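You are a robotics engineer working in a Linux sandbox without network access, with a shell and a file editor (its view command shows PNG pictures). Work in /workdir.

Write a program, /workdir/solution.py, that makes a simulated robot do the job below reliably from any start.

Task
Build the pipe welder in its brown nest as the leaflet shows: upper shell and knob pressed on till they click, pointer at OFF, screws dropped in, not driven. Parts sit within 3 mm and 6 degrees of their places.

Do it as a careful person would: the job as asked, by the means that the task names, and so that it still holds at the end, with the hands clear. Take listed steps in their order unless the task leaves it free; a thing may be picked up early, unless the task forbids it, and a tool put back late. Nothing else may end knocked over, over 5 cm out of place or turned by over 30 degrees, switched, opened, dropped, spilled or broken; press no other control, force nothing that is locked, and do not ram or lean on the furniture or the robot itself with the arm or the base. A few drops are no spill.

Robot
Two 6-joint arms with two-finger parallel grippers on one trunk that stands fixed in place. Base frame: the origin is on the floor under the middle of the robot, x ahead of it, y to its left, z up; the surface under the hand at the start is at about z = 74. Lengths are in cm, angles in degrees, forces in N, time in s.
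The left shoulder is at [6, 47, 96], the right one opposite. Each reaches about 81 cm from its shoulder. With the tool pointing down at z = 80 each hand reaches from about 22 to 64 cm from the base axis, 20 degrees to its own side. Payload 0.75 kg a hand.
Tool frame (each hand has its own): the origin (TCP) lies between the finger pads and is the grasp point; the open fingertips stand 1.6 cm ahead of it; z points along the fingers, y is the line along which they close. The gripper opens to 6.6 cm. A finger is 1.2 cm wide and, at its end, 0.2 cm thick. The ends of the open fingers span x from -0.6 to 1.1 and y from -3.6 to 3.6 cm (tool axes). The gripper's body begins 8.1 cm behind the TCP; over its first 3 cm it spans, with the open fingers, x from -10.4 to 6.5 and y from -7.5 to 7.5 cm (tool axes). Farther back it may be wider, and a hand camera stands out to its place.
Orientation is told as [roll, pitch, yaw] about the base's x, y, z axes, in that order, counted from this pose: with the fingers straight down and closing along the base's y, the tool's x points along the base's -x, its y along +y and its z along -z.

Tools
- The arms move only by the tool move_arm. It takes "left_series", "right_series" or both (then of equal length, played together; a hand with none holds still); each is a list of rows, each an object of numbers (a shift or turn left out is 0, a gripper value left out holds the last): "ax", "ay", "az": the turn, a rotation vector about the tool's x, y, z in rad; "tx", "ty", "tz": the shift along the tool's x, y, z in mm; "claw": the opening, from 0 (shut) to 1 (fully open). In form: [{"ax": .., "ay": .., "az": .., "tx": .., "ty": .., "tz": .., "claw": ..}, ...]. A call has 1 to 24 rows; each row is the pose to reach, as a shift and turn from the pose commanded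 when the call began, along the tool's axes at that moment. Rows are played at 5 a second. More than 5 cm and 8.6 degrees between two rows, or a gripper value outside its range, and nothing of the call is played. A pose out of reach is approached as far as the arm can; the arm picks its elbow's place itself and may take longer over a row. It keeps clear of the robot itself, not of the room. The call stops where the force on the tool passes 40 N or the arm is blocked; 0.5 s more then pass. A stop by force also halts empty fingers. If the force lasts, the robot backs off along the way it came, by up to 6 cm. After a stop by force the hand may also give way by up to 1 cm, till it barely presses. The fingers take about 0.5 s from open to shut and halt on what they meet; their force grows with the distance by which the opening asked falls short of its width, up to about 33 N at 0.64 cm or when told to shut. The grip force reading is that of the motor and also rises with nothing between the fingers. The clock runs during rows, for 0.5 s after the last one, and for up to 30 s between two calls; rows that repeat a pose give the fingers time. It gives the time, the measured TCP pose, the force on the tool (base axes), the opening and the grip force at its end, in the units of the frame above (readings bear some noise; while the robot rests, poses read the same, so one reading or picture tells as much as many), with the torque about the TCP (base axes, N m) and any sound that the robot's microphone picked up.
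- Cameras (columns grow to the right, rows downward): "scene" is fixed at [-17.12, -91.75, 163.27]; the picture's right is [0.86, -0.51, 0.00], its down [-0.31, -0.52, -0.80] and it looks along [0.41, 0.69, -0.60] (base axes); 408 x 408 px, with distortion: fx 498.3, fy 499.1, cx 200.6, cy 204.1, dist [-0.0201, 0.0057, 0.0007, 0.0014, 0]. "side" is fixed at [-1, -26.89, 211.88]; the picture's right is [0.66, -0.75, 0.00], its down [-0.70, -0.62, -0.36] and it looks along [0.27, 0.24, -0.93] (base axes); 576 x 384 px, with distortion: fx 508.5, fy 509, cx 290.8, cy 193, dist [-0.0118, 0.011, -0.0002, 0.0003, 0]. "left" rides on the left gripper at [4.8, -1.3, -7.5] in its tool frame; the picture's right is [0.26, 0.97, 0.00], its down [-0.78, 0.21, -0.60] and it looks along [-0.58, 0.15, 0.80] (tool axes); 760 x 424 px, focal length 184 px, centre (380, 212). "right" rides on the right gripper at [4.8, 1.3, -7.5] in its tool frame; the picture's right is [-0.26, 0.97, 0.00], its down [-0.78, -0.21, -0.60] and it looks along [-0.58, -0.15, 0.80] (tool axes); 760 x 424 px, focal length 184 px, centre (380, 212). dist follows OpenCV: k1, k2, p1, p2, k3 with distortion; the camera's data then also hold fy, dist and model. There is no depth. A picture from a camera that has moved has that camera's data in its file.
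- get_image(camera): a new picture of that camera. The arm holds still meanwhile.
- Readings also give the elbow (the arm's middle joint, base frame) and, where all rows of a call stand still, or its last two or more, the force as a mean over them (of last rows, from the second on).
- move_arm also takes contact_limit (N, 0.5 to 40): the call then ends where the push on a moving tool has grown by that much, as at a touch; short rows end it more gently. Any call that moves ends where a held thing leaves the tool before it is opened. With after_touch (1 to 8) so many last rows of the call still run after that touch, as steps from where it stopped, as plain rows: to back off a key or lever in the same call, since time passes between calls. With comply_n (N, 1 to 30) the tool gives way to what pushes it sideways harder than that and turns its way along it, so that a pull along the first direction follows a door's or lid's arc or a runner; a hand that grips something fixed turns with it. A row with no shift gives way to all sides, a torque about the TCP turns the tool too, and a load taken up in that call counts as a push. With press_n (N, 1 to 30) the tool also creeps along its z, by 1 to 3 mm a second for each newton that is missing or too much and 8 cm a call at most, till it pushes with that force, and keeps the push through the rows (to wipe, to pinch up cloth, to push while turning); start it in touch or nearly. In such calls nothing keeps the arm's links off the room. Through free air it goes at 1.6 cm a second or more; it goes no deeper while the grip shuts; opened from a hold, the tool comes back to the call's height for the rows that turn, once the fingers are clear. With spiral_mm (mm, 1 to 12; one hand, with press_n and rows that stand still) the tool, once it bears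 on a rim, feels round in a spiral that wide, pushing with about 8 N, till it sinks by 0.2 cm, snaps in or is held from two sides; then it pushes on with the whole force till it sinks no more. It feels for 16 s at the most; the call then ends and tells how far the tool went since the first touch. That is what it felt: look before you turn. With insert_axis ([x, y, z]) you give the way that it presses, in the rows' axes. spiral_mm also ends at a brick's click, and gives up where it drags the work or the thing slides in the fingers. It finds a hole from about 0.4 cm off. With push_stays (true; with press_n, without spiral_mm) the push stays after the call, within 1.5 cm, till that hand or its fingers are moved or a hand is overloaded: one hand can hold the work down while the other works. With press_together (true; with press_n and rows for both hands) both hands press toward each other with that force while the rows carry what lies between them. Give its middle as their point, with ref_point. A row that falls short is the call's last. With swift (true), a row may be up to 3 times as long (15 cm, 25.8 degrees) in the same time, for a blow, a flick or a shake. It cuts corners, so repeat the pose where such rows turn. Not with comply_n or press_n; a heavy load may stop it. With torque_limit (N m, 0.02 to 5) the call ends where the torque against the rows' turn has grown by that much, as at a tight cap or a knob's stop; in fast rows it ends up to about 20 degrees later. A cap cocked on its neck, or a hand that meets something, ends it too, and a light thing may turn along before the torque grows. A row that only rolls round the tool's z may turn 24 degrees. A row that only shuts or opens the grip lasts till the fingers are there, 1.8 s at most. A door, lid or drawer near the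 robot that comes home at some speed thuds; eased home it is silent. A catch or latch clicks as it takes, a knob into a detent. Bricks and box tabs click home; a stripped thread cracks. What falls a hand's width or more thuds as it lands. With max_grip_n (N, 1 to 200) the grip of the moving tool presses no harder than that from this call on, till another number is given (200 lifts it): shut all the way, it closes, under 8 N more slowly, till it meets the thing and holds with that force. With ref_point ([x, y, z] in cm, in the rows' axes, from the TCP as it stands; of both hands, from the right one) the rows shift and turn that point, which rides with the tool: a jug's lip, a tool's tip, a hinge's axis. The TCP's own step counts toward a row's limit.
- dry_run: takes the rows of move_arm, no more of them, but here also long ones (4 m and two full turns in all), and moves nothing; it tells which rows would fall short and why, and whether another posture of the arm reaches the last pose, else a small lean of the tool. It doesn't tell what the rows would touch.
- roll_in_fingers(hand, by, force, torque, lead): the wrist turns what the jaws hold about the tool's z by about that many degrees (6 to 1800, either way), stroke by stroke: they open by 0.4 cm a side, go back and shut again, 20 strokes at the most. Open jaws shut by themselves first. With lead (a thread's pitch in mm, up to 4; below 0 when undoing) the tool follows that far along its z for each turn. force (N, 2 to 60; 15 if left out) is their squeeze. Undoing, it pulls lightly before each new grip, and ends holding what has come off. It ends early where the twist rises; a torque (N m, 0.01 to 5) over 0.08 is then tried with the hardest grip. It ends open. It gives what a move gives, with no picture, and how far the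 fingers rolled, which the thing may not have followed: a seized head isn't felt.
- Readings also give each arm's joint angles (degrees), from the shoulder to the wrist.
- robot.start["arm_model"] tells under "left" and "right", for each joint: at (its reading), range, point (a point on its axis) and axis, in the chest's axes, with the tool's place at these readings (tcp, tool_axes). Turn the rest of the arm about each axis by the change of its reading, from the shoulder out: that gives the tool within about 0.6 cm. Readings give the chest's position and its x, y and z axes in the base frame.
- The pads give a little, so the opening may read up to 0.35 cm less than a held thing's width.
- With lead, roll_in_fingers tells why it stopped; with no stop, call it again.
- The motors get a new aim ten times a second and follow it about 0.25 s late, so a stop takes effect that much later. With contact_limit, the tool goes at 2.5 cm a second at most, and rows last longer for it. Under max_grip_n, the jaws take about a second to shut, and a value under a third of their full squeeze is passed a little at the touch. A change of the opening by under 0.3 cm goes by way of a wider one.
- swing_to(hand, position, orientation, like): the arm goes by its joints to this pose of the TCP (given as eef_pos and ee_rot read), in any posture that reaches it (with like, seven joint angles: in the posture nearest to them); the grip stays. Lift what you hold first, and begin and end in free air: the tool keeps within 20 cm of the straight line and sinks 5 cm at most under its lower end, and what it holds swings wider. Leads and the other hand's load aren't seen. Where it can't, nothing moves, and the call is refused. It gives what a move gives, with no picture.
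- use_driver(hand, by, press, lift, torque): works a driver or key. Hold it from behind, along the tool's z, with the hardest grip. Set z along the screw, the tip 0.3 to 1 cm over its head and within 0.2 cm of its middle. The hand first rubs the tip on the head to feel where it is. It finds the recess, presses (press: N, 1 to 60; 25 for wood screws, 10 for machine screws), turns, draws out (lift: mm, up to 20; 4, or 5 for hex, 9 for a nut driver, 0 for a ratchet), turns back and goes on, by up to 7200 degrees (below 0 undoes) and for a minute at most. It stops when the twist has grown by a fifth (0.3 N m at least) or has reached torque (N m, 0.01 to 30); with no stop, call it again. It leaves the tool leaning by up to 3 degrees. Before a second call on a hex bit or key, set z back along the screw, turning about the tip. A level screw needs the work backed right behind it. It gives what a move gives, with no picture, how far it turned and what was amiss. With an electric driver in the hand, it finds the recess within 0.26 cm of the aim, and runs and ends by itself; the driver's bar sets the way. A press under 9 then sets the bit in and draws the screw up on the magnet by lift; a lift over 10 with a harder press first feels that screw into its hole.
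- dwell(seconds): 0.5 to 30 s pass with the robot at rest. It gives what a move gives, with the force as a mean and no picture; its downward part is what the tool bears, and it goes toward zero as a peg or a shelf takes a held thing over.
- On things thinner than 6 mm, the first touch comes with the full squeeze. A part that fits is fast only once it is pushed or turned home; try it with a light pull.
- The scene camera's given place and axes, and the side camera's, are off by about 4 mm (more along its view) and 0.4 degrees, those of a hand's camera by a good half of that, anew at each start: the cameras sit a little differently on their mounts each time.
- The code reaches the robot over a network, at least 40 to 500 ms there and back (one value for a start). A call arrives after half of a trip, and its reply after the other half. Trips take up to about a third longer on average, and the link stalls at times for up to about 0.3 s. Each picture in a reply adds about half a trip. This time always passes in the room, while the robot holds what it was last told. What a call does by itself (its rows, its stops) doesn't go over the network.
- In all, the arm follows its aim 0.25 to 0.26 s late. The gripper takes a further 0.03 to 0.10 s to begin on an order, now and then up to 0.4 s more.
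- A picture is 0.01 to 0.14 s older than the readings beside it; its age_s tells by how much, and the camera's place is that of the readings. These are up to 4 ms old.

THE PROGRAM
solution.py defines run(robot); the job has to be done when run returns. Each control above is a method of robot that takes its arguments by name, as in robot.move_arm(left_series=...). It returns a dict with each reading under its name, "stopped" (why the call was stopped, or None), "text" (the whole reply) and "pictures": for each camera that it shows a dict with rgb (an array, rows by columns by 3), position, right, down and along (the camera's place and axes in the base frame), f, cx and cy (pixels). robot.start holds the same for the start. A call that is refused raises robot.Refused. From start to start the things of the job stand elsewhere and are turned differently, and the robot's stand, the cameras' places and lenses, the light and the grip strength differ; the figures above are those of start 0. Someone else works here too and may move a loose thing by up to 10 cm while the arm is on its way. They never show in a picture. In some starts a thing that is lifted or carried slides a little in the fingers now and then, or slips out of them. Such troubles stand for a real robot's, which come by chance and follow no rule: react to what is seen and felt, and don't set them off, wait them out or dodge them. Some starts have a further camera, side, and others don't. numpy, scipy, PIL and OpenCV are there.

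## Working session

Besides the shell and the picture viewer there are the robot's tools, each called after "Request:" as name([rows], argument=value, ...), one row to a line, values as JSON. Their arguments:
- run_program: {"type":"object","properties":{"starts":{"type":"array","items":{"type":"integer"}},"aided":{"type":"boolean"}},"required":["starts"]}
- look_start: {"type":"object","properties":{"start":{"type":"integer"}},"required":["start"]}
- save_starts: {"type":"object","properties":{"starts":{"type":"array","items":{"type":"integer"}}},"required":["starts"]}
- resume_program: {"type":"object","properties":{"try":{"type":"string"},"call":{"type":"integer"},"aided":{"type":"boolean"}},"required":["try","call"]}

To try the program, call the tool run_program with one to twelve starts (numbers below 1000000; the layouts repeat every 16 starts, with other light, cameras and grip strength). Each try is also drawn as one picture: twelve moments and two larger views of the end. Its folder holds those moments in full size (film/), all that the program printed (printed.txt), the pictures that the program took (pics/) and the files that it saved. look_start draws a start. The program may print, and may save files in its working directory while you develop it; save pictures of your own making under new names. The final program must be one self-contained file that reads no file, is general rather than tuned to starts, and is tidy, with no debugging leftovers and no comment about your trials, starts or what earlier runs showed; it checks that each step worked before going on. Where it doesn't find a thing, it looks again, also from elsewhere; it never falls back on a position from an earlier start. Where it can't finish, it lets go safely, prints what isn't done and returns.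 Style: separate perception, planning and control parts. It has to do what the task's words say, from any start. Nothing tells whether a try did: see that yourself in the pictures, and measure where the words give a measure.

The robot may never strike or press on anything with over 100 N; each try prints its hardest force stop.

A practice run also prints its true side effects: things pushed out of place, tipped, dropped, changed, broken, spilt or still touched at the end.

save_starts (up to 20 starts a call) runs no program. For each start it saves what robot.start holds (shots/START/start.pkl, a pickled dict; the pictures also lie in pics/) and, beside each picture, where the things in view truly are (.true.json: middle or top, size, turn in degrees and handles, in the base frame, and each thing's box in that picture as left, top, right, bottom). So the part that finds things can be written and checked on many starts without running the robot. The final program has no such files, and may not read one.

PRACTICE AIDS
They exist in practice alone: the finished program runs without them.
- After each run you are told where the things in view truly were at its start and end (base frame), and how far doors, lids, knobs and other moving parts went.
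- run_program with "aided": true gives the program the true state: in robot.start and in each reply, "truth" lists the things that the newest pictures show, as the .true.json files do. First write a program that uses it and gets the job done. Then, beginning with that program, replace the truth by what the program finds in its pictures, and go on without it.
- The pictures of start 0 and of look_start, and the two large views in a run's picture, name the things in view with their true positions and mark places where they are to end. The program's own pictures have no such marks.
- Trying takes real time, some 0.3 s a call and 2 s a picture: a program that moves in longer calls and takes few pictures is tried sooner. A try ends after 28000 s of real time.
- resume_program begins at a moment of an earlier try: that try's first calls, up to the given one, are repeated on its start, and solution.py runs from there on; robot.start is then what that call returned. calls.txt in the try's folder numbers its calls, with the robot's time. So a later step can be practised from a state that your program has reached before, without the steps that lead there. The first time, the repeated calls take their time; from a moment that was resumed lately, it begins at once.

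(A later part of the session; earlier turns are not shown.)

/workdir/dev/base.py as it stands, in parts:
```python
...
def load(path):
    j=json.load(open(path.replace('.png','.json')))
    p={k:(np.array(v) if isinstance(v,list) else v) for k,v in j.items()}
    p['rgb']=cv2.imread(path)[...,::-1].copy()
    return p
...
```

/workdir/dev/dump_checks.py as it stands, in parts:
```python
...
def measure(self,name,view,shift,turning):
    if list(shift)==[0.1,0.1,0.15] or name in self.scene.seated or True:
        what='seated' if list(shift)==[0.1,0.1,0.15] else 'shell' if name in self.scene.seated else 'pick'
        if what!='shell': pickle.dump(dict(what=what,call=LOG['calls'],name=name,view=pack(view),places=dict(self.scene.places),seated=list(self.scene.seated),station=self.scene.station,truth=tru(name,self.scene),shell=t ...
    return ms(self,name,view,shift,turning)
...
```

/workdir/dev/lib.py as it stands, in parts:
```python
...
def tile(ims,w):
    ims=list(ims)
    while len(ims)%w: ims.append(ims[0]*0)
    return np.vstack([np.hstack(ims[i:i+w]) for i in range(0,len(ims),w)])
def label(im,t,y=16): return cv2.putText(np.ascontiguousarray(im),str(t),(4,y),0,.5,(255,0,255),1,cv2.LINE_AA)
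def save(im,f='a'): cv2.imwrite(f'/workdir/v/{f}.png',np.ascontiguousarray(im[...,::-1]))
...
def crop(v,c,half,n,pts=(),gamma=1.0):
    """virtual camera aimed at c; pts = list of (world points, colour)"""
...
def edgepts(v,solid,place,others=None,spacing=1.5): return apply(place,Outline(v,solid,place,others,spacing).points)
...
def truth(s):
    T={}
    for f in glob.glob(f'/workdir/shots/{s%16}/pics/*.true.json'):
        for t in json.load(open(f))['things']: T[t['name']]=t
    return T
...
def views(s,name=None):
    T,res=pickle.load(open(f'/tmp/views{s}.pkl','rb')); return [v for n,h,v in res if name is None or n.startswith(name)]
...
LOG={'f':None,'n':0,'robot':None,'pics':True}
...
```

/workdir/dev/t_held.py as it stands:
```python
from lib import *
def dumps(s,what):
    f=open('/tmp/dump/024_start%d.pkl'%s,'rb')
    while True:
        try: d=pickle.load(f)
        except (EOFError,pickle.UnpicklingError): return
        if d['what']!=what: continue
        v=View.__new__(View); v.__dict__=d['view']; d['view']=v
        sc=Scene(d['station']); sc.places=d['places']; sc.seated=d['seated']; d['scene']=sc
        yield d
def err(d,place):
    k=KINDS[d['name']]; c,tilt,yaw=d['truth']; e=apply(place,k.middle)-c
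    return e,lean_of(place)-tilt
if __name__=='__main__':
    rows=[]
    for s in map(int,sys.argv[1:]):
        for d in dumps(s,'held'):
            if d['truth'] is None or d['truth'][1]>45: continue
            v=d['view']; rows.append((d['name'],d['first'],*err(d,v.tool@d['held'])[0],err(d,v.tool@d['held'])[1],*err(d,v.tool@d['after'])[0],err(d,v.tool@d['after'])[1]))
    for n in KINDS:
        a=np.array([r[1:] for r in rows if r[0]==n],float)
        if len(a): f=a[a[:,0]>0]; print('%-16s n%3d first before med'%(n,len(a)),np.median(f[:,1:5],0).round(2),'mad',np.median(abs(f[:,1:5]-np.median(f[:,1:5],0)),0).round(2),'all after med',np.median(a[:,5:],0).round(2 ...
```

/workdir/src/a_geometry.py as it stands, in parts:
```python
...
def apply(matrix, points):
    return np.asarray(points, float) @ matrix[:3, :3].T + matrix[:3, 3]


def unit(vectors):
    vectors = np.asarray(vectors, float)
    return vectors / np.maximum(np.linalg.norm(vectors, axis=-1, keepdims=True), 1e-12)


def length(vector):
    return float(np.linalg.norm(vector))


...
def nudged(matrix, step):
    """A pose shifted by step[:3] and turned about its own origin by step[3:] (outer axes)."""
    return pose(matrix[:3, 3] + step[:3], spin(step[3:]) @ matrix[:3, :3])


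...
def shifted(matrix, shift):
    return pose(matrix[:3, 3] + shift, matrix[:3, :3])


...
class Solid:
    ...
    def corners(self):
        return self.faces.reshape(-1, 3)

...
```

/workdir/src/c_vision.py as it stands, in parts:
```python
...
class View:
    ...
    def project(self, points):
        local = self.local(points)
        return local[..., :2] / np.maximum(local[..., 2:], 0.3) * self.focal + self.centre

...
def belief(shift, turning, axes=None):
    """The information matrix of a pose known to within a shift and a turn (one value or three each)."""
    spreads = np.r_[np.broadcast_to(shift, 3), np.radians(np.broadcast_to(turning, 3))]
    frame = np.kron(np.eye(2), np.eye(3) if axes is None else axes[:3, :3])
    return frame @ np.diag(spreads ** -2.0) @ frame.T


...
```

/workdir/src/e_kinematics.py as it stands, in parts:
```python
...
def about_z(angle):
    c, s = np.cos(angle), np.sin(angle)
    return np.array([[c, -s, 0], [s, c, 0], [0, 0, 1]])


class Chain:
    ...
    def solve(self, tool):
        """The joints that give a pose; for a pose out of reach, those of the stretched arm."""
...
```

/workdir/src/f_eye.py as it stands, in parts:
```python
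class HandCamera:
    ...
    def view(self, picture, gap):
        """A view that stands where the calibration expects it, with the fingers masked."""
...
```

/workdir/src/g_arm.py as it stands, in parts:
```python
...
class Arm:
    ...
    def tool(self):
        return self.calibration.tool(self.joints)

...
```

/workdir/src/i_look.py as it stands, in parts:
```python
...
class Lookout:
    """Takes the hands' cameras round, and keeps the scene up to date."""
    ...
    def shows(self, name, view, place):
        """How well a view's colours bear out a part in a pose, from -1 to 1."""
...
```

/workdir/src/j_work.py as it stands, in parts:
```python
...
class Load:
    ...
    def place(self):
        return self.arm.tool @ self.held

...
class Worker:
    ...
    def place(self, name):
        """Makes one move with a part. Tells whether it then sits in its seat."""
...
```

```bash
cd /workdir/dev; cat > an5.py <<'EOF'
from lib import *
D=sum([pickle.load(open(f,'rb')) for f in glob.glob('/tmp/curves*.pkl')],[])
# truth pitch = the candidate with least centre+tilt error
def rule(a,wc,ws,pen,last):
    q=a[:,3]/np.maximum(a[:,4].max(),.1); s=a[:,1]
    return np.argmax(wc*q+ws*s-pen*np.minimum(abs(a[:,0]-last)/10,1))
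for name in KINDS:
    rows=[r for r in D if r[2]==name]
    if not rows: continue
    o=[]
    for wc,ws,pen in ((0,1,0),(1,0,0),(1,1,0),(1,1,.05),(1,1,.1),(.5,1,.05),(0,1,.05),(1,1,10)):
        e=[]
        for s,c,n,first,a in rows:
            if first: last=0
            i=rule(a,wc,ws,pen,last); last=a[i,0]; e.append(abs(a[i,6]))
        e=np.array(e); o.append('%2d/%.1f'%((e>5).sum(),np.median(e)))
    best=[r[4][np.argmin(r[4][:,5]*20+abs(r[4][:,6]))] for r in rows]; best=np.array(best)
    print('%-16s n%3d'%(name,len(rows)),*o,'| real>5:',(abs(best[:,0])>5).sum(),'sup %.2f q %.2f'%(np.median(best[:,1]),np.median(best[:,3]/np.maximum(best[:,4],.1))))
EOF
python an5.py; cat /tmp/d1.log /tmp/d2.log
```

```text
red indicator    n 28 18/5.6 13/4.8 17/5.5 12/4.7  9/4.1 11/4.6 14/5.0  0/0.6 | real>5: 1 sup 0.18 q 0.18
green indicator  n 58 32/6.2 42/6.6 28/4.6 25/3.7 17/2.9 20/3.4 25/3.9  4/1.6 | real>5: 17 sup 0.23 q 0.40
lamp keeper      n 21  0/0.5 12/5.6  0/0.5  0/0.5  0/0.5  0/0.5  0/0.5  0/0.5 | real>5: 0 sup 0.45 q 0.41
mica shield      n 36  2/0.4 36/37.0 22/22.0 23/23.8 18/9.3  4/0.5  3/0.4  0/0.3 | real>5: 1 sup 0.33 q -0.77
dial thermostat  n 30  1/0.9  7/2.4  0/1.0  0/0.8  0/0.9  1/0.9  1/0.9  0/0.7 | real>5: 0 sup 0.41 q 0.16
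shaft bush       n 70 17/0.7 69/28.9 17/0.7 18/0.7 15/0.7 17/0.7 16/0.7 14/0.7 | real>5: 14 sup 0.34 q 0.34
terminal block   n 72  9/0.7 38/5.2  9/0.7  4/0.7  4/0.7  4/0.6  5/0.6  0/0.6 | real>5: 11 sup 0.40 q 0.24
blue capacitor   n114 47/3.1 62/5.8 47/2.6 46/2.6 46/2.7 42/2.5 47/2.7 44/2.7 | real>5: 61 sup 0.18 q 0.43
rocker switch    n 36 21/13.5 29/19.7 19/7.9 20/9.6 16/3.8 17/4.9 19/16.0 10/0.8 | real>5: 13 sup 0.23 q 0.25
mains inlet      n 25  2/0.7 21/23.1  4/0.8  1/0.5  0/0.5  1/0.5  1/0.5  0/0.5 | real>5: 0 sup 0.37 q 0.13
pointer knob     n  5  4/6.2  3/5.8  3/5.4  2/0.7  2/0.7  2/0.7  2/0.7  1/0.5 | real>5: 1 sup 0.33 q 0.47
024_start16 ['green indicator']
024_start17 ['screw 2']
024_start19 ['green indicator', 'terminal block', 'mains inlet']
024_start20 ['green indicator', 'terminal block', 'rocker switch']
024_start24 ['green indicator', 'terminal block', 'upper shell']
024_start26 ['green indicator']
024_start28 ['terminal block', 'upper shell', 'pointer knob']
```

```bash
cd /workdir/dev; cat > t_held3.py <<'EOF'
from t_held import *
ims=[]
for s,names in ((17,('red','green','blue')),(20,('red','green','blue')),(26,('green','blue','shaft')),(19,('shaft',))):
    cnt={}
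    for d in dumps(s,'held'):
        n=d['name']; k=KINDS[n]; v=d['view']
        if not n.startswith(names): continue
        if d['first']: h0=d['held']
        cnt[n]=cnt.get(n,0)+1
        if cnt[n]>2: continue
        v.hidden=v.bare; p=v.tool@h0
        ims.append(label(crop(v,apply(p,k.middle),2.0,260,[(edgepts(v,k.shape,p,None,3.),(0,255,255))],.7),'%d %d t%d'%(s,d['call'],d['truth'][1] if d['truth'] else -1)))
save(tile(ims[:18],6))
EOF
python t_held3.py
```

```text
(no output)
```

View /workdir/v/a.png

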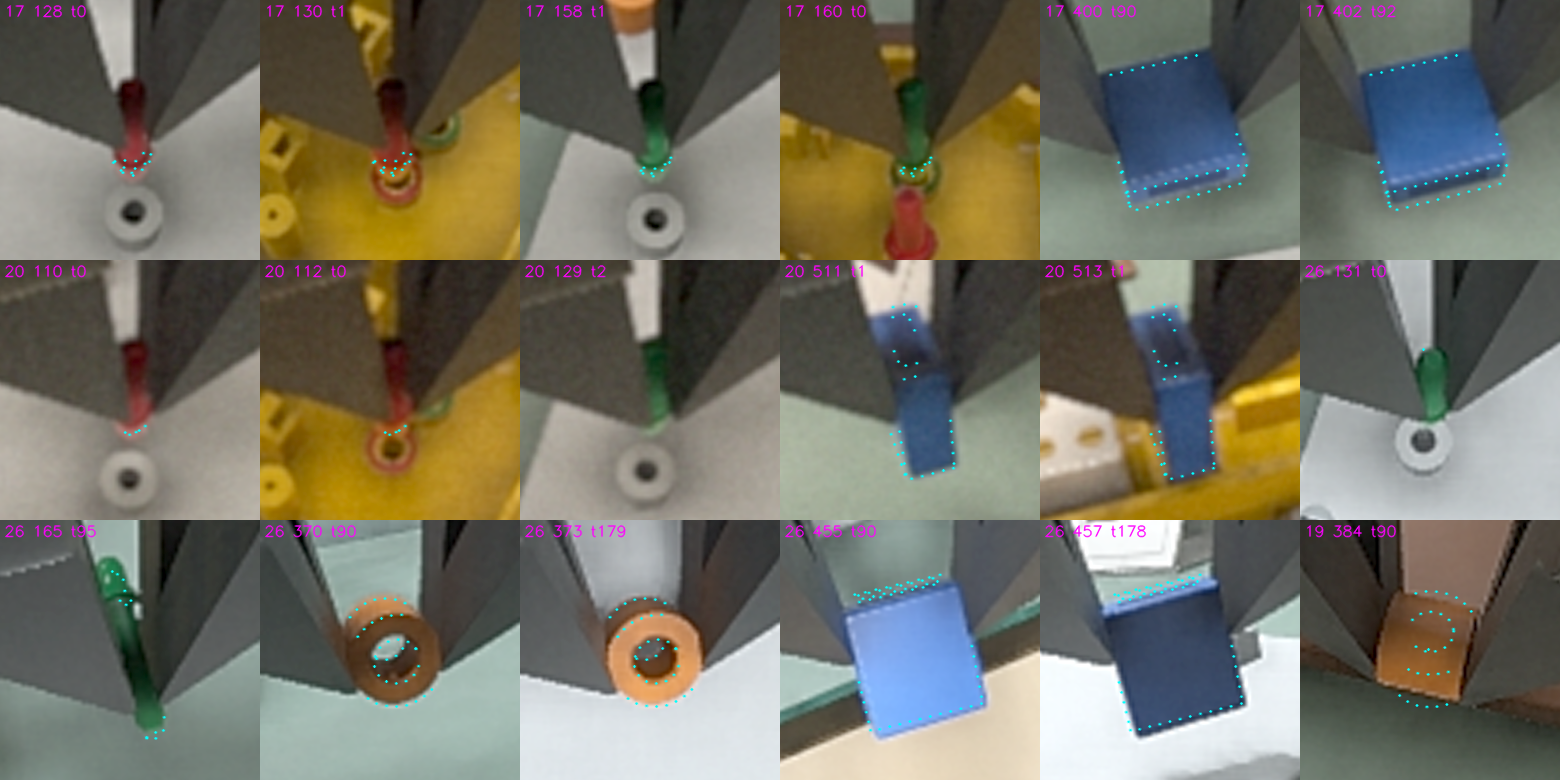

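```bash
cd /workdir/dev; grep -h "TRUTH blue\|TRUTH shaft" ../runs/024_start*/log.txt | cut -d' ' -f4- | tr '\n' ';'; echo; python - <<'EOF'
from t_held import *
for s in range(16):
    T=truth(s); print(s,[(n[:8],t['tilt']) for n,t in T.items() if n in KINDS and t['tilt']>20],end='; ')
ims=[];i2=[]
for s in (16,17,20,26,29):
    for w in ('pick','seated'):
      for d in dumps(s,w):
        n=d['name']; k=KINDS[n]; v=d['view']
        if n in('blue capacitor','shaft bush') and d['truth']:
            (ims if n[0]=='b' else i2).append(label(crop(v,d['truth'][0],1.7,195,[],.8),'%d %d t%d'%(s,d['call'],d['truth'][1])))
save(tile(ims[:16]+i2[:16],8))
EOF
```

```text
shaft bush [-0.02 -0.07 0.03] yaw 3 tilt 0 ;blue capacitor [0.05 -0.09 0.07] yaw -1 tilt 0 ;shaft bush [0.02 -0.06 0.03] yaw 6 tilt 0 ;blue capacitor [-0.11 -0.01 0.06] yaw 0 tilt 180 ;shaft bush [-2.63 -2.98 -1.83] yaw -6 tilt 0 ;blue capacitor [0.02 -0.26 -0.33] yaw -1 tilt 0 ;shaft bush [-0.02 -0.07 0.04] yaw 1 tilt 0 ;blue capacitor [0.04 -0.06 0.10] yaw 0 tilt 0 ;shaft bush [-0.01 -0.07 -0.36] yaw 7 tilt 0 ;blue capacitor [-0.11 -0.20 -0.34] yaw -1 tilt 0 ;shaft bush [-0.06 -0.00 0.04] yaw 7 tilt 180 ;blue capacitor [0.10 -0.15 0.05] yaw 0 tilt 180 ;shaft bush [-0.30 -0.01 0.75] yaw -5 tilt 15 ;blue capacitor [0.02 -0.01 0.07] yaw 0 tilt 0 ;shaft bush [-1.15 1.38 0.14] yaw 0 tilt 69 ;blue capacitor [0.00 -0.02 0.06] yaw -1 tilt 0 ;
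0 []; 1 [('blue cap', 90)]; 2 []; 3 []; 4 []; 5 []; 6 [('rocker s', 21)]; 7 []; 8 [('rocker s', 23)]; 9 []; 10 [('shaft bu', 90), ('blue cap', 90)]; 11 [('blue cap', 25)]; 12 [('mains in', 90)]; 13 [('shaft bu', 90), ('blue cap', 90), ('mains in', 22)]; 14 []; 15 []; 
```

View /workdir/v/a.png

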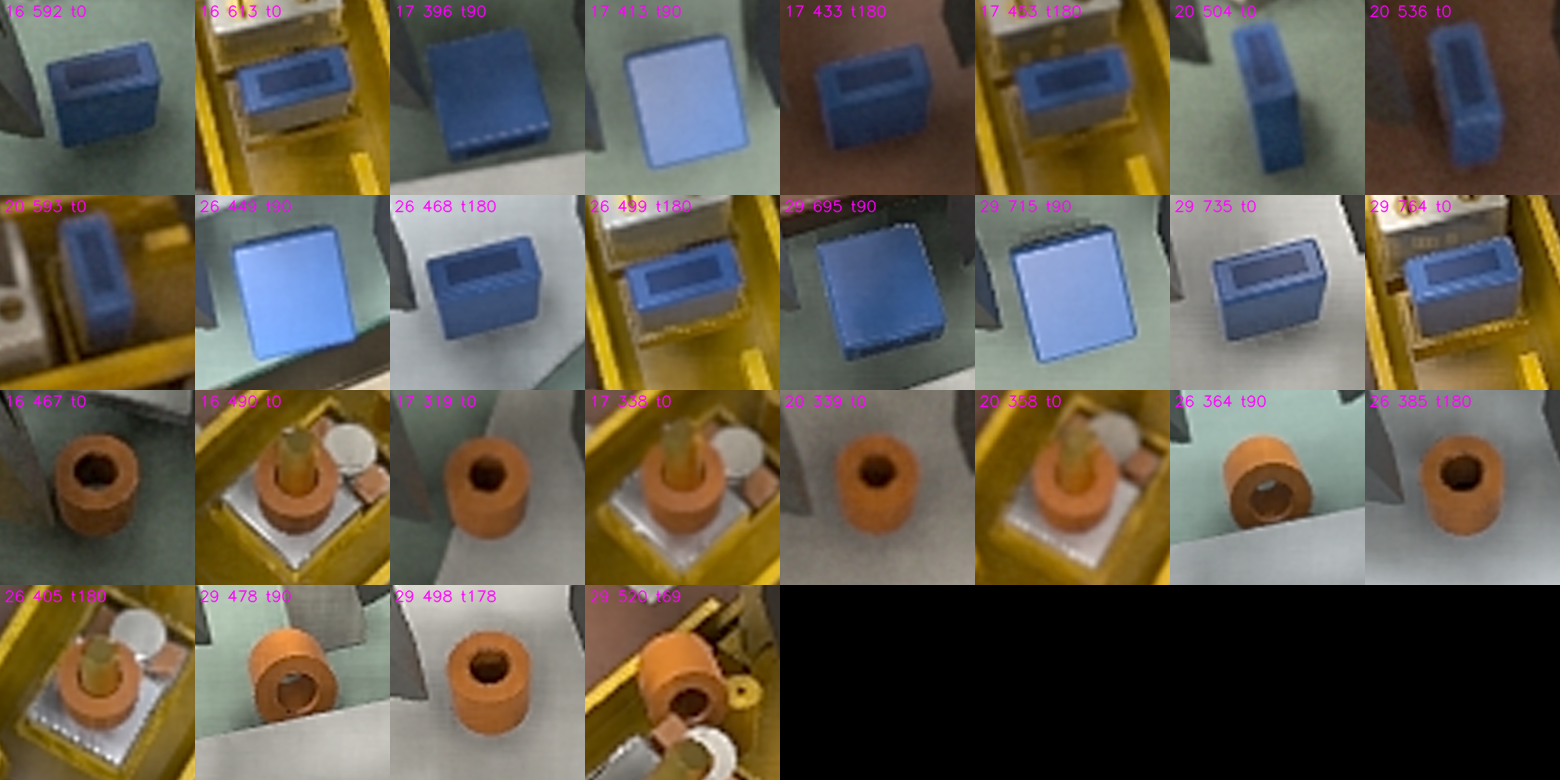

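```bash
cd /workdir/dev; cat > t_seat.py <<'EOF'
from t_held import *
LOG['f']=open('/dev/null','w'); LOG['pics']=False; O={}
for s in (16,17,19,20,24,26,28,29):
    for d in dumps(s,'seated'):
        n=d['name']; k=KINDS[n]; v=d['view']; sc=d['scene']; K=Lookout.__new__(Lookout); K.scene=sc
        seat=sc.places[n]; f=K.measure(n,v,[.1,.1,.15],[2,2,3]); q=K.shows(n,v,f.place); alt=[]
        for dz in (.4,.8):
            sc.places[n]=shifted(seat,dz*UP); alt.append(K.measure(n,v,[.05,.05,.08],[2,2,3]).support)
        sc.places.pop(n); sh=K.measure('lower shell',v,[.08,.08,.04],[.15,.15,.5]).support if n!='lower shell' and 'upper shell' not in sc.seated else K.measure('upper shell',v,[.08,.08,.04],[.15,.15,.5]).support if n!='lower shell' else 0
        bad=''
        if d['truth']:
            e=d['truth'][0]-apply(seat,k.middle); t=min(d['truth'][1],180-d['truth'][1]); bad='!(%.1f,%d)'%(length(e),t) if length(e)>.28 or t>5 else ''
        O.setdefault(n if not k.screw else 'screw',[]).append('%.2f/%.2f/%.2f/%.2f%s'%(f.support,max(alt),q,sh,bad))
for n,o in O.items(): print(n[:8],*o)
EOF
python t_seat.py
```

```text
lower sh 0.58/0.56/0.73/0.00 0.53/0.49/0.69/0.00 0.60/0.51/0.72/0.00 0.50/0.44/0.73/0.00 0.50/0.49/0.77/0.00 0.41/0.35/0.71/0.00 0.55/0.55/0.76/0.00 0.50/0.44/0.76/0.00
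red indi 0.67/0.33/0.31/0.62 0.42/0.16/0.47/0.58 0.67/0.29/0.40/0.59 0.39/0.18/0.46/0.54 0.28/0.16/0.52/0.50 0.49/0.25/0.51/0.61 0.31/0.17/0.39/0.57 0.44/0.21/0.44/0.66
lamp kee 0.48/0.25/0.13/0.56 0.50/0.26/-0.32/0.56 0.61/0.43/0.07/0.61 0.41/0.27/-0.21/0.51 0.05/0.06/0.24/0.04!(0.9,0) 0.78/0.49/0.40/0.60 0.39/0.21/-0.30/0.51 0.79/0.50/0.24/0.58
mica shi 0.40/0.39/-0.35/0.61 0.24/0.22/-0.62/0.59 0.50/0.39/-0.57/0.52 0.50/0.35/-0.59/0.53 0.41/0.36/0.14/0.04!(0.4,0) 0.75/0.59/-0.45/0.62 0.55/0.50/-0.44/0.55 0.42/0.45/-0.56/0.52
dial the 0.43/0.42/0.20/0.54 0.52/0.45/0.33/0.46 0.20/0.19/0.41/0.11!(4.9,2) 0.38/0.33/0.34/0.40 0.35/0.19/0.35/0.07!(0.5,0) 0.40/0.42/0.28/0.59 0.27/0.33/0.28/0.57!(0.8,0) 0.18/0.21/-0.16/0.14!(1.4,18)
shaft bu 0.67/0.32/0.80/0.60 0.66/0.23/0.80/0.56 0.00/0.00/0.63/0.02!(4.4,0) 0.68/0.26/0.82/0.50 0.50/0.22/0.82/0.06!(0.4,0) 0.61/0.41/0.83/0.63 0.14/0.10/0.74/0.54!(0.8,15) 0.19/0.17/0.19/0.21!(1.8,69)
terminal 0.76/0.65/0.20/0.54 0.62/0.61/0.35/0.54 0.80/0.61/0.28/0.61 0.69/0.53/0.18/0.56
blue cap 0.75/0.51/0.58/0.52 0.62/0.53/0.51/0.48 0.42/0.26/0.68/0.02!(0.4,0) 0.43/0.36/0.70/0.50 0.36/0.10/0.86/0.08!(0.4,0) 0.75/0.19/0.71/0.53 0.46/0.30/0.77/0.49 0.71/0.52/0.78/0.53
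rocker s 0.32/0.21/0.58/0.55 0.45/0.22/0.21/0.52 0.07/0.11/-0.05/0.04!(1.2,0) 0.17/0.08/0.24/0.06!(1.2,0) 0.51/0.33/0.56/0.52 0.37/0.17/0.35/0.43 0.54/0.16/0.40/0.50
mains in 0.68/0.24/0.43/0.41 0.32/0.18/0.30/0.55 0.17/0.08/0.23/0.08!(1.2,0) 0.39/0.23/0.46/0.58 0.30/0.17/0.31/0.49 0.54/0.21/0.36/0.59
heater u 0.70/0.58/0.55/0.45 0.61/0.53/0.54/0.36 0.45/0.42/0.48/0.09 0.55/0.41/0.61/0.30 0.61/0.28/0.57/0.26 0.65/0.60/0.61/0.34
upper sh 0.64/0.61/0.37/0.15!(0.4,3) 0.60/0.39/0.30/0.08 0.51/0.46/0.35/0.13!(0.1,6) 0.65/0.61/0.39/0.15!(0.4,3) 0.61/0.61/0.40/0.08
pointer  0.43/0.37/0.28/0.75 0.36/0.25/0.30/0.42 0.42/0.30/0.41/0.71 0.13/0.12/-0.09/0.47 0.11/0.15/-0.09/0.57
screw 0.42/0.22/0.22/0.59 0.50/0.23/-0.03/0.63 0.44/0.22/0.29/0.33 0.32/0.14/0.20/0.50 0.49/0.21/0.33/0.63 0.43/0.11/0.29/0.47 0.55/0.22/0.30/0.67 0.36/0.23/0.15/0.71 0.44/0.20/0.26/0.42 0.33/0.11/0.05/0.50 0.44/0.17/-0.01/0.46 0.44/0.23/0.24/0.28 0.52/0.26/0.17/0.36 0.44/0.28/0.36/0.53
green in 0.21/0.15/0.47/0.58 0.23/0.14/0.33/0.60
```

```bash
cd /workdir; cat > src/dc_screw.py <<'EOF'


class RodSight:
    """A thin held part in some pictures. The fingers hide most of its edges, so it is found by its two ends,
    which stay put in the pictures while the ground moves.

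    head and end tell how far its upper and lower ends lie from where they are expected, across the picture
    and up along the part. place is its expected pose in the last view.
    """

    STEP = 0.025
    HEAD = PIVOT = np.array([0.0, 0.0, 2.56])

    def __init__(self, views, place):
        self.views, self.place = views, place
        ray = unit(apply(place, self.HEAD / 2) - views[-1].eye)
        across = unit(np.cross(place[:3, 2], ray))
        self.axes = np.array([across, np.cross(ray, across)])
        self.slant = float(place[:3, 2] @ self.axes[1])
        self.head, self.end = np.zeros((2, 2))
        self.head_noise = self.end_noise = 1.0

    def _colours(self, point, offsets):
        pixels = self.views[-1].project(apply(self.place, point) + offsets @ self.axes)
        return np.array([view.colours(pixels) for view in self.views])

    def pose(self, doubt, closing):
        """The part's likeliest pose, if its tip may have swung by so much since it was last measured."""
        pivot = apply(self.place, self.PIVOT)
        information = belief(0.06, np.degrees(doubt / self.PIVOT[2])) + np.outer(*[np.r_[closing, 0, 0, 0] / 0.02] * 2)
        pull = np.zeros(6)
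        for point, offset, noise in ((self.HEAD, self.head, self.head_noise), (np.zeros(3), self.end, self.end_noise)):
            rows = np.c_[self.axes, np.cross(apply(self.place, point) - pivot, self.axes)] / noise
            information, pull = information + rows.T @ rows, pull + rows.T @ offset / noise
        return nudged(self.place @ pose(self.PIVOT), np.linalg.solve(information, pull)) @ pose(-self.PIVOT)


class ScrewSight(RodSight):
    """A held screw. It mirrors what is round it, so only its shape tells. sunk: how much of it a hole hides."""

    def __init__(self, views, place, sunk=0.0):
        super().__init__(views, place)
        self.head, contrast = self._find_head()
        self.head_noise = 0.012 / np.clip(contrast, 0.01, 0.3)
        self.end, contrast = self._find_end(sunk)
        self.end_noise = 0.004 / np.clip(contrast, 0.01, 0.12)

    def _find_head(self):
        """The head shows as a dark oval, with light above it and on both sides of the shank."""
        size = np.array([0.29, 0.29 * np.sqrt(1 - self.slant ** 2) + 0.11 * self.slant])
        rim = np.array([about_z(np.radians(angle))[:2, 0] * size for angle in (70, 90, 110, 230, 310)])
        rises = np.arange(-0.3, 0.31, self.STEP)
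        shifts = np.c_[0 * rises, rises][:, None]
        inside, outside = (np.log(self._colours(self.HEAD, shifts + rim + grow * unit(rim)).mean(3) + 25)
                           for grow in (-0.07, 0.07))
        scores = np.clip(outside - inside, -0.6, 0.6).mean((0, 2)) - 2 * rises ** 2
        return shifts[scores.argmax(), 0], float(scores.max())

    def _find_end(self, sunk):
        """The shank shows as a band that is unlike what lies to either side of it."""
        span = (self.HEAD[2] - sunk) * self.slant + self.head[1]
        rises, sides = np.arange(max(span - 0.6, 0.1), -1.0, -self.STEP), np.arange(-0.7, 0.71, self.STEP)
        middles = np.stack(np.broadcast_arrays(sides[:, None] * (1 - rises / max(span, 0.7)), rises), -1)
        left, *inner, right = (self._colours(sunk * UP, middles + [side, 0]) for side in (-0.23, -0.09, 0, 0.09, 0.23))
        between = right - left
        shares = np.clip(np.sum((inner - left) * between, -1) / (np.sum(between ** 2, -1) + 1), 0, 1)
        unlike = np.linalg.norm(inner - left - shares[..., None] * between, axis=-1)
        band = np.sqrt(unlike / (np.linalg.norm(left + right, axis=-1) / 2 + 40)).mean(0).min(0)
        level = np.maximum(0.16, 0.62 * np.percentile(band[:, rises > 0], 40, axis=1).max())
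        sums = np.cumsum(np.tanh(2.5 * (band / level - 1)) + 0.3 * (band / level - 1), 1) * self.STEP
        scores = sums - 0.4 * (rises - self.head[1]) ** 2 - 0.2 * sides[:, None] ** 2
        side, end = np.unravel_index(scores.argmax(), scores.shape)
        return middles[side, end], float(band[side, max(end - 12, 0):end + 1].mean() - band[side, end:end + 12].mean())


class StemSight(RodSight):
    """A held indicator. Its ends are where its hue stops."""

    HEAD, PIVOT = np.array([0.0, 0.0, 2.8]), np.array([0.0, 0.0, 1.95])

    def __init__(self, views, place, kind):
        super().__init__(views, place)
        extent = (apply(place, kind.shape.corners()) - apply(place, self.PIVOT)) @ self.axes[1]
        rises = np.arange(extent.min() - 1.0, extent.max() + 0.6, self.STEP)
        offsets = np.stack(np.broadcast_arrays(np.array([-0.12, 0, 0.12])[:, None], rises), -1)
        colours, channel = self._colours(self.PIVOT, offsets), int(np.argmax(kind.colours[0]))
        hue = (colours[..., channel] - np.delete(colours, channel, -1).max(-1)) / (colours.sum(-1) + 40)
        hue = hue.max(1).min(0)
        own = np.median(hue[np.abs(rises) < 0.2])
        if own > 0.06:
            votes = np.clip(hue / own - 0.55, -0.25, 0.25) * self.STEP
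            sums = np.cumsum(votes)
            self.head = np.array([0, rises[(sums - 0.1 * (rises - extent.max()) ** 2).argmax()] - extent.max()])
            self.end = np.array([0, rises[(sums + 0.05 * (rises - extent.min()) ** 2).argmin()] - extent.min()])
            self.head_noise, self.end_noise = 0.06, 0.08
EOF
cd dev; cat > t_stem.py <<'EOF'
from t_held import *
ims=[]
for s in (16,17,19,20,24,26,28,29):
    o=[]
    for d in dumps(s,'held'):
        n=d['name']; k=KINDS[n]; v=d['view']
        if 'indic' not in n: continue
        if d['first']: h0=d['held']; V=[]
        V=V[-1:]+[v]; p=v.tool@h0
        if d['truth'] is None or len(o)>9: continue
        S=StemSight(V,p,k); e,t=err(d,p); o.append('%s%d[%.2f %.2f t%.0f]'%(n[0],len(V),S.head[1],S.end[1],t))
        ex=(apply(p,k.shape.corners())-apply(p,S.PIVOT))@S.axes[1]
        if len(o) in (2,3,5,6): ims.append(label(crop(v,apply(p,k.middle),2.0,195,[([apply(p,S.PIVOT)+S.axes[1]*x for x in (ex.max()+S.head[1],ex.min()+S.end[1])],(0,255,255))],.7),'%d %d'%(s,d['call'])))
    print(s,*o)
save(tile(ims[:32],8))
EOF
python t_stem.py
```

```text
16 r1[-0.23 0.12 t0] r2[-0.23 0.12 t0] r2[-0.46 -0.13 t-3] g1[-0.19 0.07 t-1] g2[-0.19 0.12 t0] g2[-0.09 0.25 t-1] g2[-0.09 0.25 t-1] g1[-0.10 -0.05 t-5] g2[-0.10 -0.03 t-133] g1[-0.05 -0.03 t-3]
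17 r1[-0.04 0.07 t0] r2[-0.04 0.07 t-0] r2[-0.04 -0.13 t-0] r2[-0.02 -0.18 t-2] r2[0.01 -0.18 t1] g1[-0.11 0.07 t-1] g2[-0.11 0.15 t0] g2[-0.06 0.20 t0] g2[-0.06 0.20 t0] g2[-0.06 0.15 t1]
19 r1[0.06 0.20 t0] r2[-0.12 0.17 t-1] r2[0.58 -1.00 t0] r2[0.41 -1.00 t0] r2[0.38 -1.00 t0] g1[-0.15 0.12 t1] g2[-0.15 0.12 t1] g2[-0.10 0.27 t-0] g2[-0.10 0.27 t1]
20 r1[-0.02 0.12 t0] r2[-0.02 0.12 t1] r2[-0.05 -0.20 t0] g1[-0.06 0.30 t-2]
24 r1[-0.04 0.12 t0] r2[-0.04 0.12 t-1] r2[-0.01 -0.18 t0] g1[0.05 0.15 t0] g2[0.02 0.22 t1] g1[-0.08 0.12 t1] g2[-0.08 0.15 t0] g2[-0.03 0.47 t1] g2[-0.05 0.47 t1] g1[-0.10 -0.00 t-3]
26 r1[-0.04 0.12 t1] r2[-0.04 0.12 t-1] r2[-0.02 0.05 t-1] g1[-0.01 0.12 t1] g1[-0.05 -0.13 t-5] g2[-0.03 -0.15 t-5] g1[-0.52 -0.10 t-4] g2[-0.52 -0.05 t-4] g1[-0.09 -0.10 t-3] g2[-0.04 -0.15 t-3]
28 r1[0.01 0.17 t-1] r2[0.01 0.17 t-1] r2[0.01 -0.08 t-0] r2[0.01 0.05 t-1] r2[0.01 0.05 t-2] r2[0.08 -0.05 t-3] g1[-0.06 0.10 t1] g2[-0.06 0.12 t-1] g2[-0.01 0.12 t0] g2[-0.01 0.12 t0]
29 r1[0.07 0.22 t0] r2[0.07 0.20 t0] r2[0.12 -0.55 t0] r2[0.12 0.05 t-0] g1[-0.05 0.12 t0] g2[0.00 0.12 t0]
```

View /workdir/v/a.png

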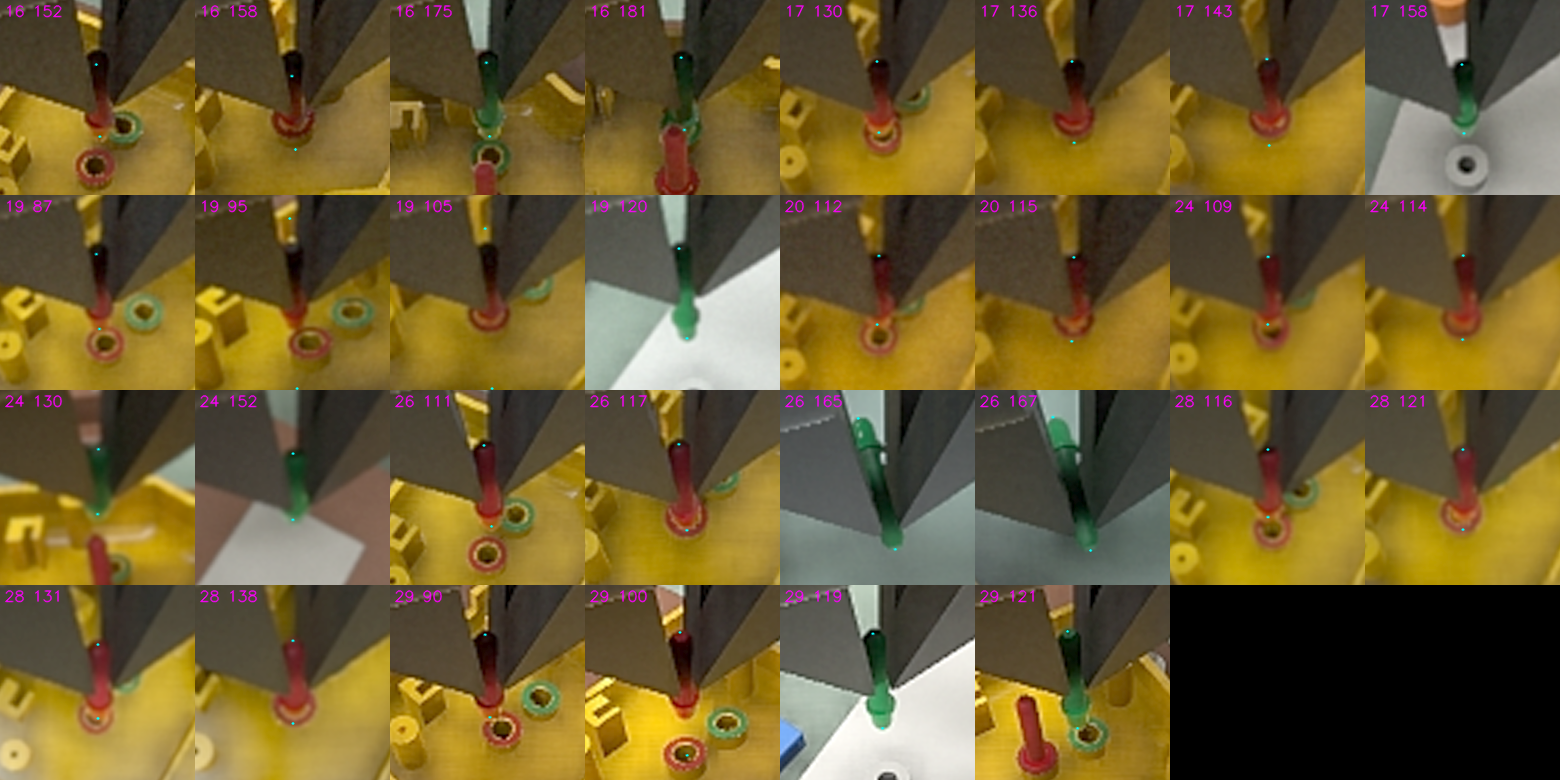

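```bash
cd /workdir; wc -l src/*.py; cat src/g_arm.py
```

```text
   227 src/a_geometry.py
   249 src/b_shapes.py
   264 src/c_vision.py
   115 src/d_scene.py
    47 src/da_station.py
   253 src/db_evidence.py
    95 src/dc_screw.py
   132 src/e_kinematics.py
    66 src/f_eye.py
   185 src/g_arm.py
   261 src/h_plan.py
   176 src/i_look.py
   345 src/j_work.py
    14 src/k_run.py
  2429 total


FULL_GAP = 6.6
TIP = np.array([TIP_X, 0.0, TIP_Z])


class Mishap(Exception):
    """A step can't go on as planned."""


class Arm:
    """Moves a hand to true poses, allowing for the sag and the friction of its joints."""

    def __init__(self, robot, side, sounds):
        self.robot, self.side, self.sounds = robot, side, sounds
        self.chain = Chain(robot.start["arm_model"][side], robot.start["chest position"])
        self.calibration = Calibration(self.chain)
        self._take(robot.start)
        self.camera = HandCamera(robot.start["pictures"][side], self.read_pose, self.calibration)
        self.heading = np.zeros(6)
        self.trim = np.zeros(3)
        self.aim, self.aim_lost = self._command(self.joints, self.heading), True

    def _take(self, reply):
        angles = Rotation.from_euler("xyz", reply[self.side + "_ee_rot"], degrees=True)
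        self.read_pose = pose(reply[self.side + "_eef_pos"], angles.as_matrix()) @ DOWN
        self.joints = self.chain.solve(self.read_pose)
        self.gap = reply[self.side + "_finger_gap"]
        self.force = np.array(reply[self.side + "_contact_force"])
        self.reply = reply
        self.sounds += re.findall("snap|pop", str(reply.get("heard", "")))

    @property
    def tool(self):
        return self.calibration.tool(self.joints)

    def _slack(self, joints):
        """How far each joint sags from its command, and how far friction holds it to either side of that."""
        tool, points, _ = self.chain.frames(joints)
        outward = about_z(np.radians(joints[0]))[:, 0]
        elbow, wrist, hand = (np.array([points[2], points[3], tool[:3, 3]]) - points[0]) @ outward / 50
        sag = np.array([0, 0.38 * elbow + 0.66 * wrist + 0.33 * hand, 1.0 * (wrist - elbow) + 0.2 * (hand - elbow),
                        0, 0.6 * (hand - wrist) - 0.12, 0])
        return sag, np.array([0.17, 0.3, 0.25, 0.15, 0.28, 0.2]) + 0.45 * np.abs(sag)

    def _command(self, joints, heading):
        """The pose to command so that joints moving with a heading (-1 to 1 each) come to these angles."""
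        sag, friction = self._slack(joints)
        return shifted(self.chain.forward(joints - sag + heading * friction), self.trim)

    def _send(self, aims, gap=None, **options):
        """Plays commanded poses."""
        steps, last = [], self.aim
        for aim in aims:
            count = int(max(length(aim[:3, 3] - last[:3, 3]) / 4.8, angle_between(last, aim) / 8.3)) + 1
            steps += [blend(last, aim, (k + 1) / count) for k in range(count)]
            last = aim
        for first in range(0, len(steps), 24):
            rows = []
            for aim in steps[first:first + 24]:
                step = inverse(self.aim) @ aim
                rows.append(dict(zip(("tx", "ty", "tz", "ax", "ay", "az"),
                                     np.r_[10 * step[:3, 3], spin_vector(step)].tolist())))
                if gap is not None:
                    rows[-1]["claw"] = float(np.clip(gap / FULL_GAP, 0, 1))
            self._take(self.robot.move_arm(**{self.side + "_series": rows}, **options))
            self.aim = aim
            if self.reply["stopped"]:
                self.heading, self.trim, self.aim = np.zeros(6), np.zeros(3), self.read_pose
                self.aim_lost = True
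                raise Mishap(self.reply["stopped"])

    def _follow(self, path, gap=None, **options):
        """Leads the joints through a list of angles."""
        aims, last = [], self.joints
        for joints in path:
            self.heading = np.clip(self.heading + (joints - last) / 0.15, -1, 1)
            aims.append(self._command(joints, self.heading))
            last = joints
        self._send(aims, gap, **options)

    def _line(self, start, end, step):
        """The joints along a straight line of the tool; it slows down toward its end."""
        count = int(max(length(end[:3, 3] - start[:3, 3]) / step, angle_between(start, end) / 6)) + 1
        shares = np.r_[np.arange(1, count), count - 0.35, count] / count
        return [self.calibration.joints(blend(start, end, share)) for share in shares]

    def glide(self, *tools, step=2.0, gap=None, **options):
        """Moves in straight lines through tool poses, by about step cm in a row."""
        path, last = [], self.tool
        for tool in tools:
            path += self._line(last, tool, step)
            last = tool
        self._follow(path, gap, **options)

    def _swing(self, start, end):
        """The joints along the way that turns them all evenly."""
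        samples = [self.chain.forward(start + (end - start) * share) for share in np.linspace(0, 1, 9)]
        count = int(sum(max(length(b[:3, 3] - a[:3, 3]) / 4.0, angle_between(a, b) / 7.5)
                        for a, b in zip(samples, samples[1:]))) + 1
        return [start + (end - start) * share for share in np.r_[0.4, np.arange(1, count), count - 0.35, count] / count]

    def travel(self, tool, gap=None, cruise=0.0):
        """Moves through free air to a tool pose, crossing over with the fingertips no lower than a height."""
        if self.aim_lost:
            self.find_aim()
        self.trim = np.zeros(3)
        start = self.tool
        rise, over = (shifted(end, max(0.0, cruise - apply(end, TIP)[2]) * UP) for end in (start, tool))
        path = self._line(start, rise, 2.5)[:-2] + [self.calibration.joints(rise)]
        path += self._swing(path[-1], self.calibration.joints(over))
        if over[2, 3] > tool[2, 3] + 0.01:
            path += self._line(over, tool, 2.5)
        self._follow(path, gap)
        sag, friction = self._slack(self.joints)
        lag = np.clip(self.joints - self.chain.solve(self.aim), sag - friction - 0.3, sag + friction + 0.3)
        self.aim = self.chain.forward(self.joints - lag)

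    def find_aim(self):
        """Gives the arm a known command again. The hand has to be in free air."""
        aim = self._command(self.joints, np.zeros(6))
        angles = Rotation.from_matrix((aim @ DOWN)[:3, :3]).as_euler("xyz", degrees=True)
        self.aim_lost = False
        try:
            self._take(self.robot.swing_to(hand=self.side, position=aim[:3, 3].tolist(), orientation=angles.tolist(),
                                           like=self.reply[self.side + "_joint angles"]))
            self.aim = aim
        except self.robot.Refused:
            pass

    def push(self, *shifts, gap=None, **options):
        """Shifts the command as it stands by each of some vectors in turn, one in a row."""
        self._send([shifted(self.aim, shift) for shift in shifts], gap, **options)

    def sweep(self, *shifts):
        """Takes the fingertips to each of some offsets in turn: sideways by the wrist alone, up or down by the arm."""
        wrist = apply(self.aim, [0, 0, -self.chain.hand])
        lever = apply(self.aim, TIP) - wrist
        self._send([pose(wrist + shift * UP, spin(np.cross(UP, shift) / lever[2])) @ pose(-wrist) @ self.aim
                    for shift in shifts])

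    def rise(self, height, gap=None):
        """Lifts the hand straight up, gently at first."""
        start = self.tool
        lifts = [lift for lift in (0.15, 0.35, 0.6, 1.0, 1.6, 2.4, 3.5, 5.0, 7.0) if lift < height] + [height]
        self._follow([self.calibration.joints(shifted(start, lift * UP)) for lift in lifts], gap)

    def sink(self, depth, step=0.12):
        """Lowers the command of a hand that last moved down."""
        count = int(abs(depth) / step) + 1
        self.push(*[-UP * depth * (k + 1) / count for k in range(count)])

    def axes_at(self, tool):
        """Outward from the shoulder, sideways and up, as rows."""
        return about_z(np.radians(self.chain.bearing(tool[:3, 3]))).T

    def home_in(self, tool, point=TIP, across=0.08, along=0.12, tries=4, gap=None):
        """Brings a point of the tool to its place in a pose, always arriving from the same side.

        Returns what is left of the way.
        """
        outward, sideways, _ = self.axes_at(tool)
        side = sideways * (-1 if self.side == "right" else 1)
        for attempt in range(tries):
            run_up = shifted(tool, 0.9 * UP - 0.35 * outward + 0.35 * side)
            path = self._line(self.tool, run_up, 1.5)[:-1]
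            path[-1] = self.calibration.joints(run_up)
            path += [self.calibration.joints(shifted(tool, lift * UP + short * (side - outward)))
                     for lift, short in ((0.8, 0.1), (0.65, 0), (0.35, 0), (0.12, 0), (0, 0))]
            self._follow(path, gap)
            miss = apply(tool, point) - apply(self.tool, point)
            if length(miss[:2]) < across and abs(miss[2]) < along:
                break
            self.trim = self.trim + np.clip(miss, -1, 1) * (1.0 if attempt == 0 else 0.75)
        return miss

    def set_gap(self, gap, **options):
        self._send([self.aim], gap, **options)

    def look(self):
        """A view from the hand's camera."""
        reply = self.robot.get_image(camera=self.side)
        self.sounds += re.findall("snap|pop", str(reply.get("heard", "")))
        picture = reply["pictures"][self.side]
        return picture, self.camera.view(picture, self.gap)
```

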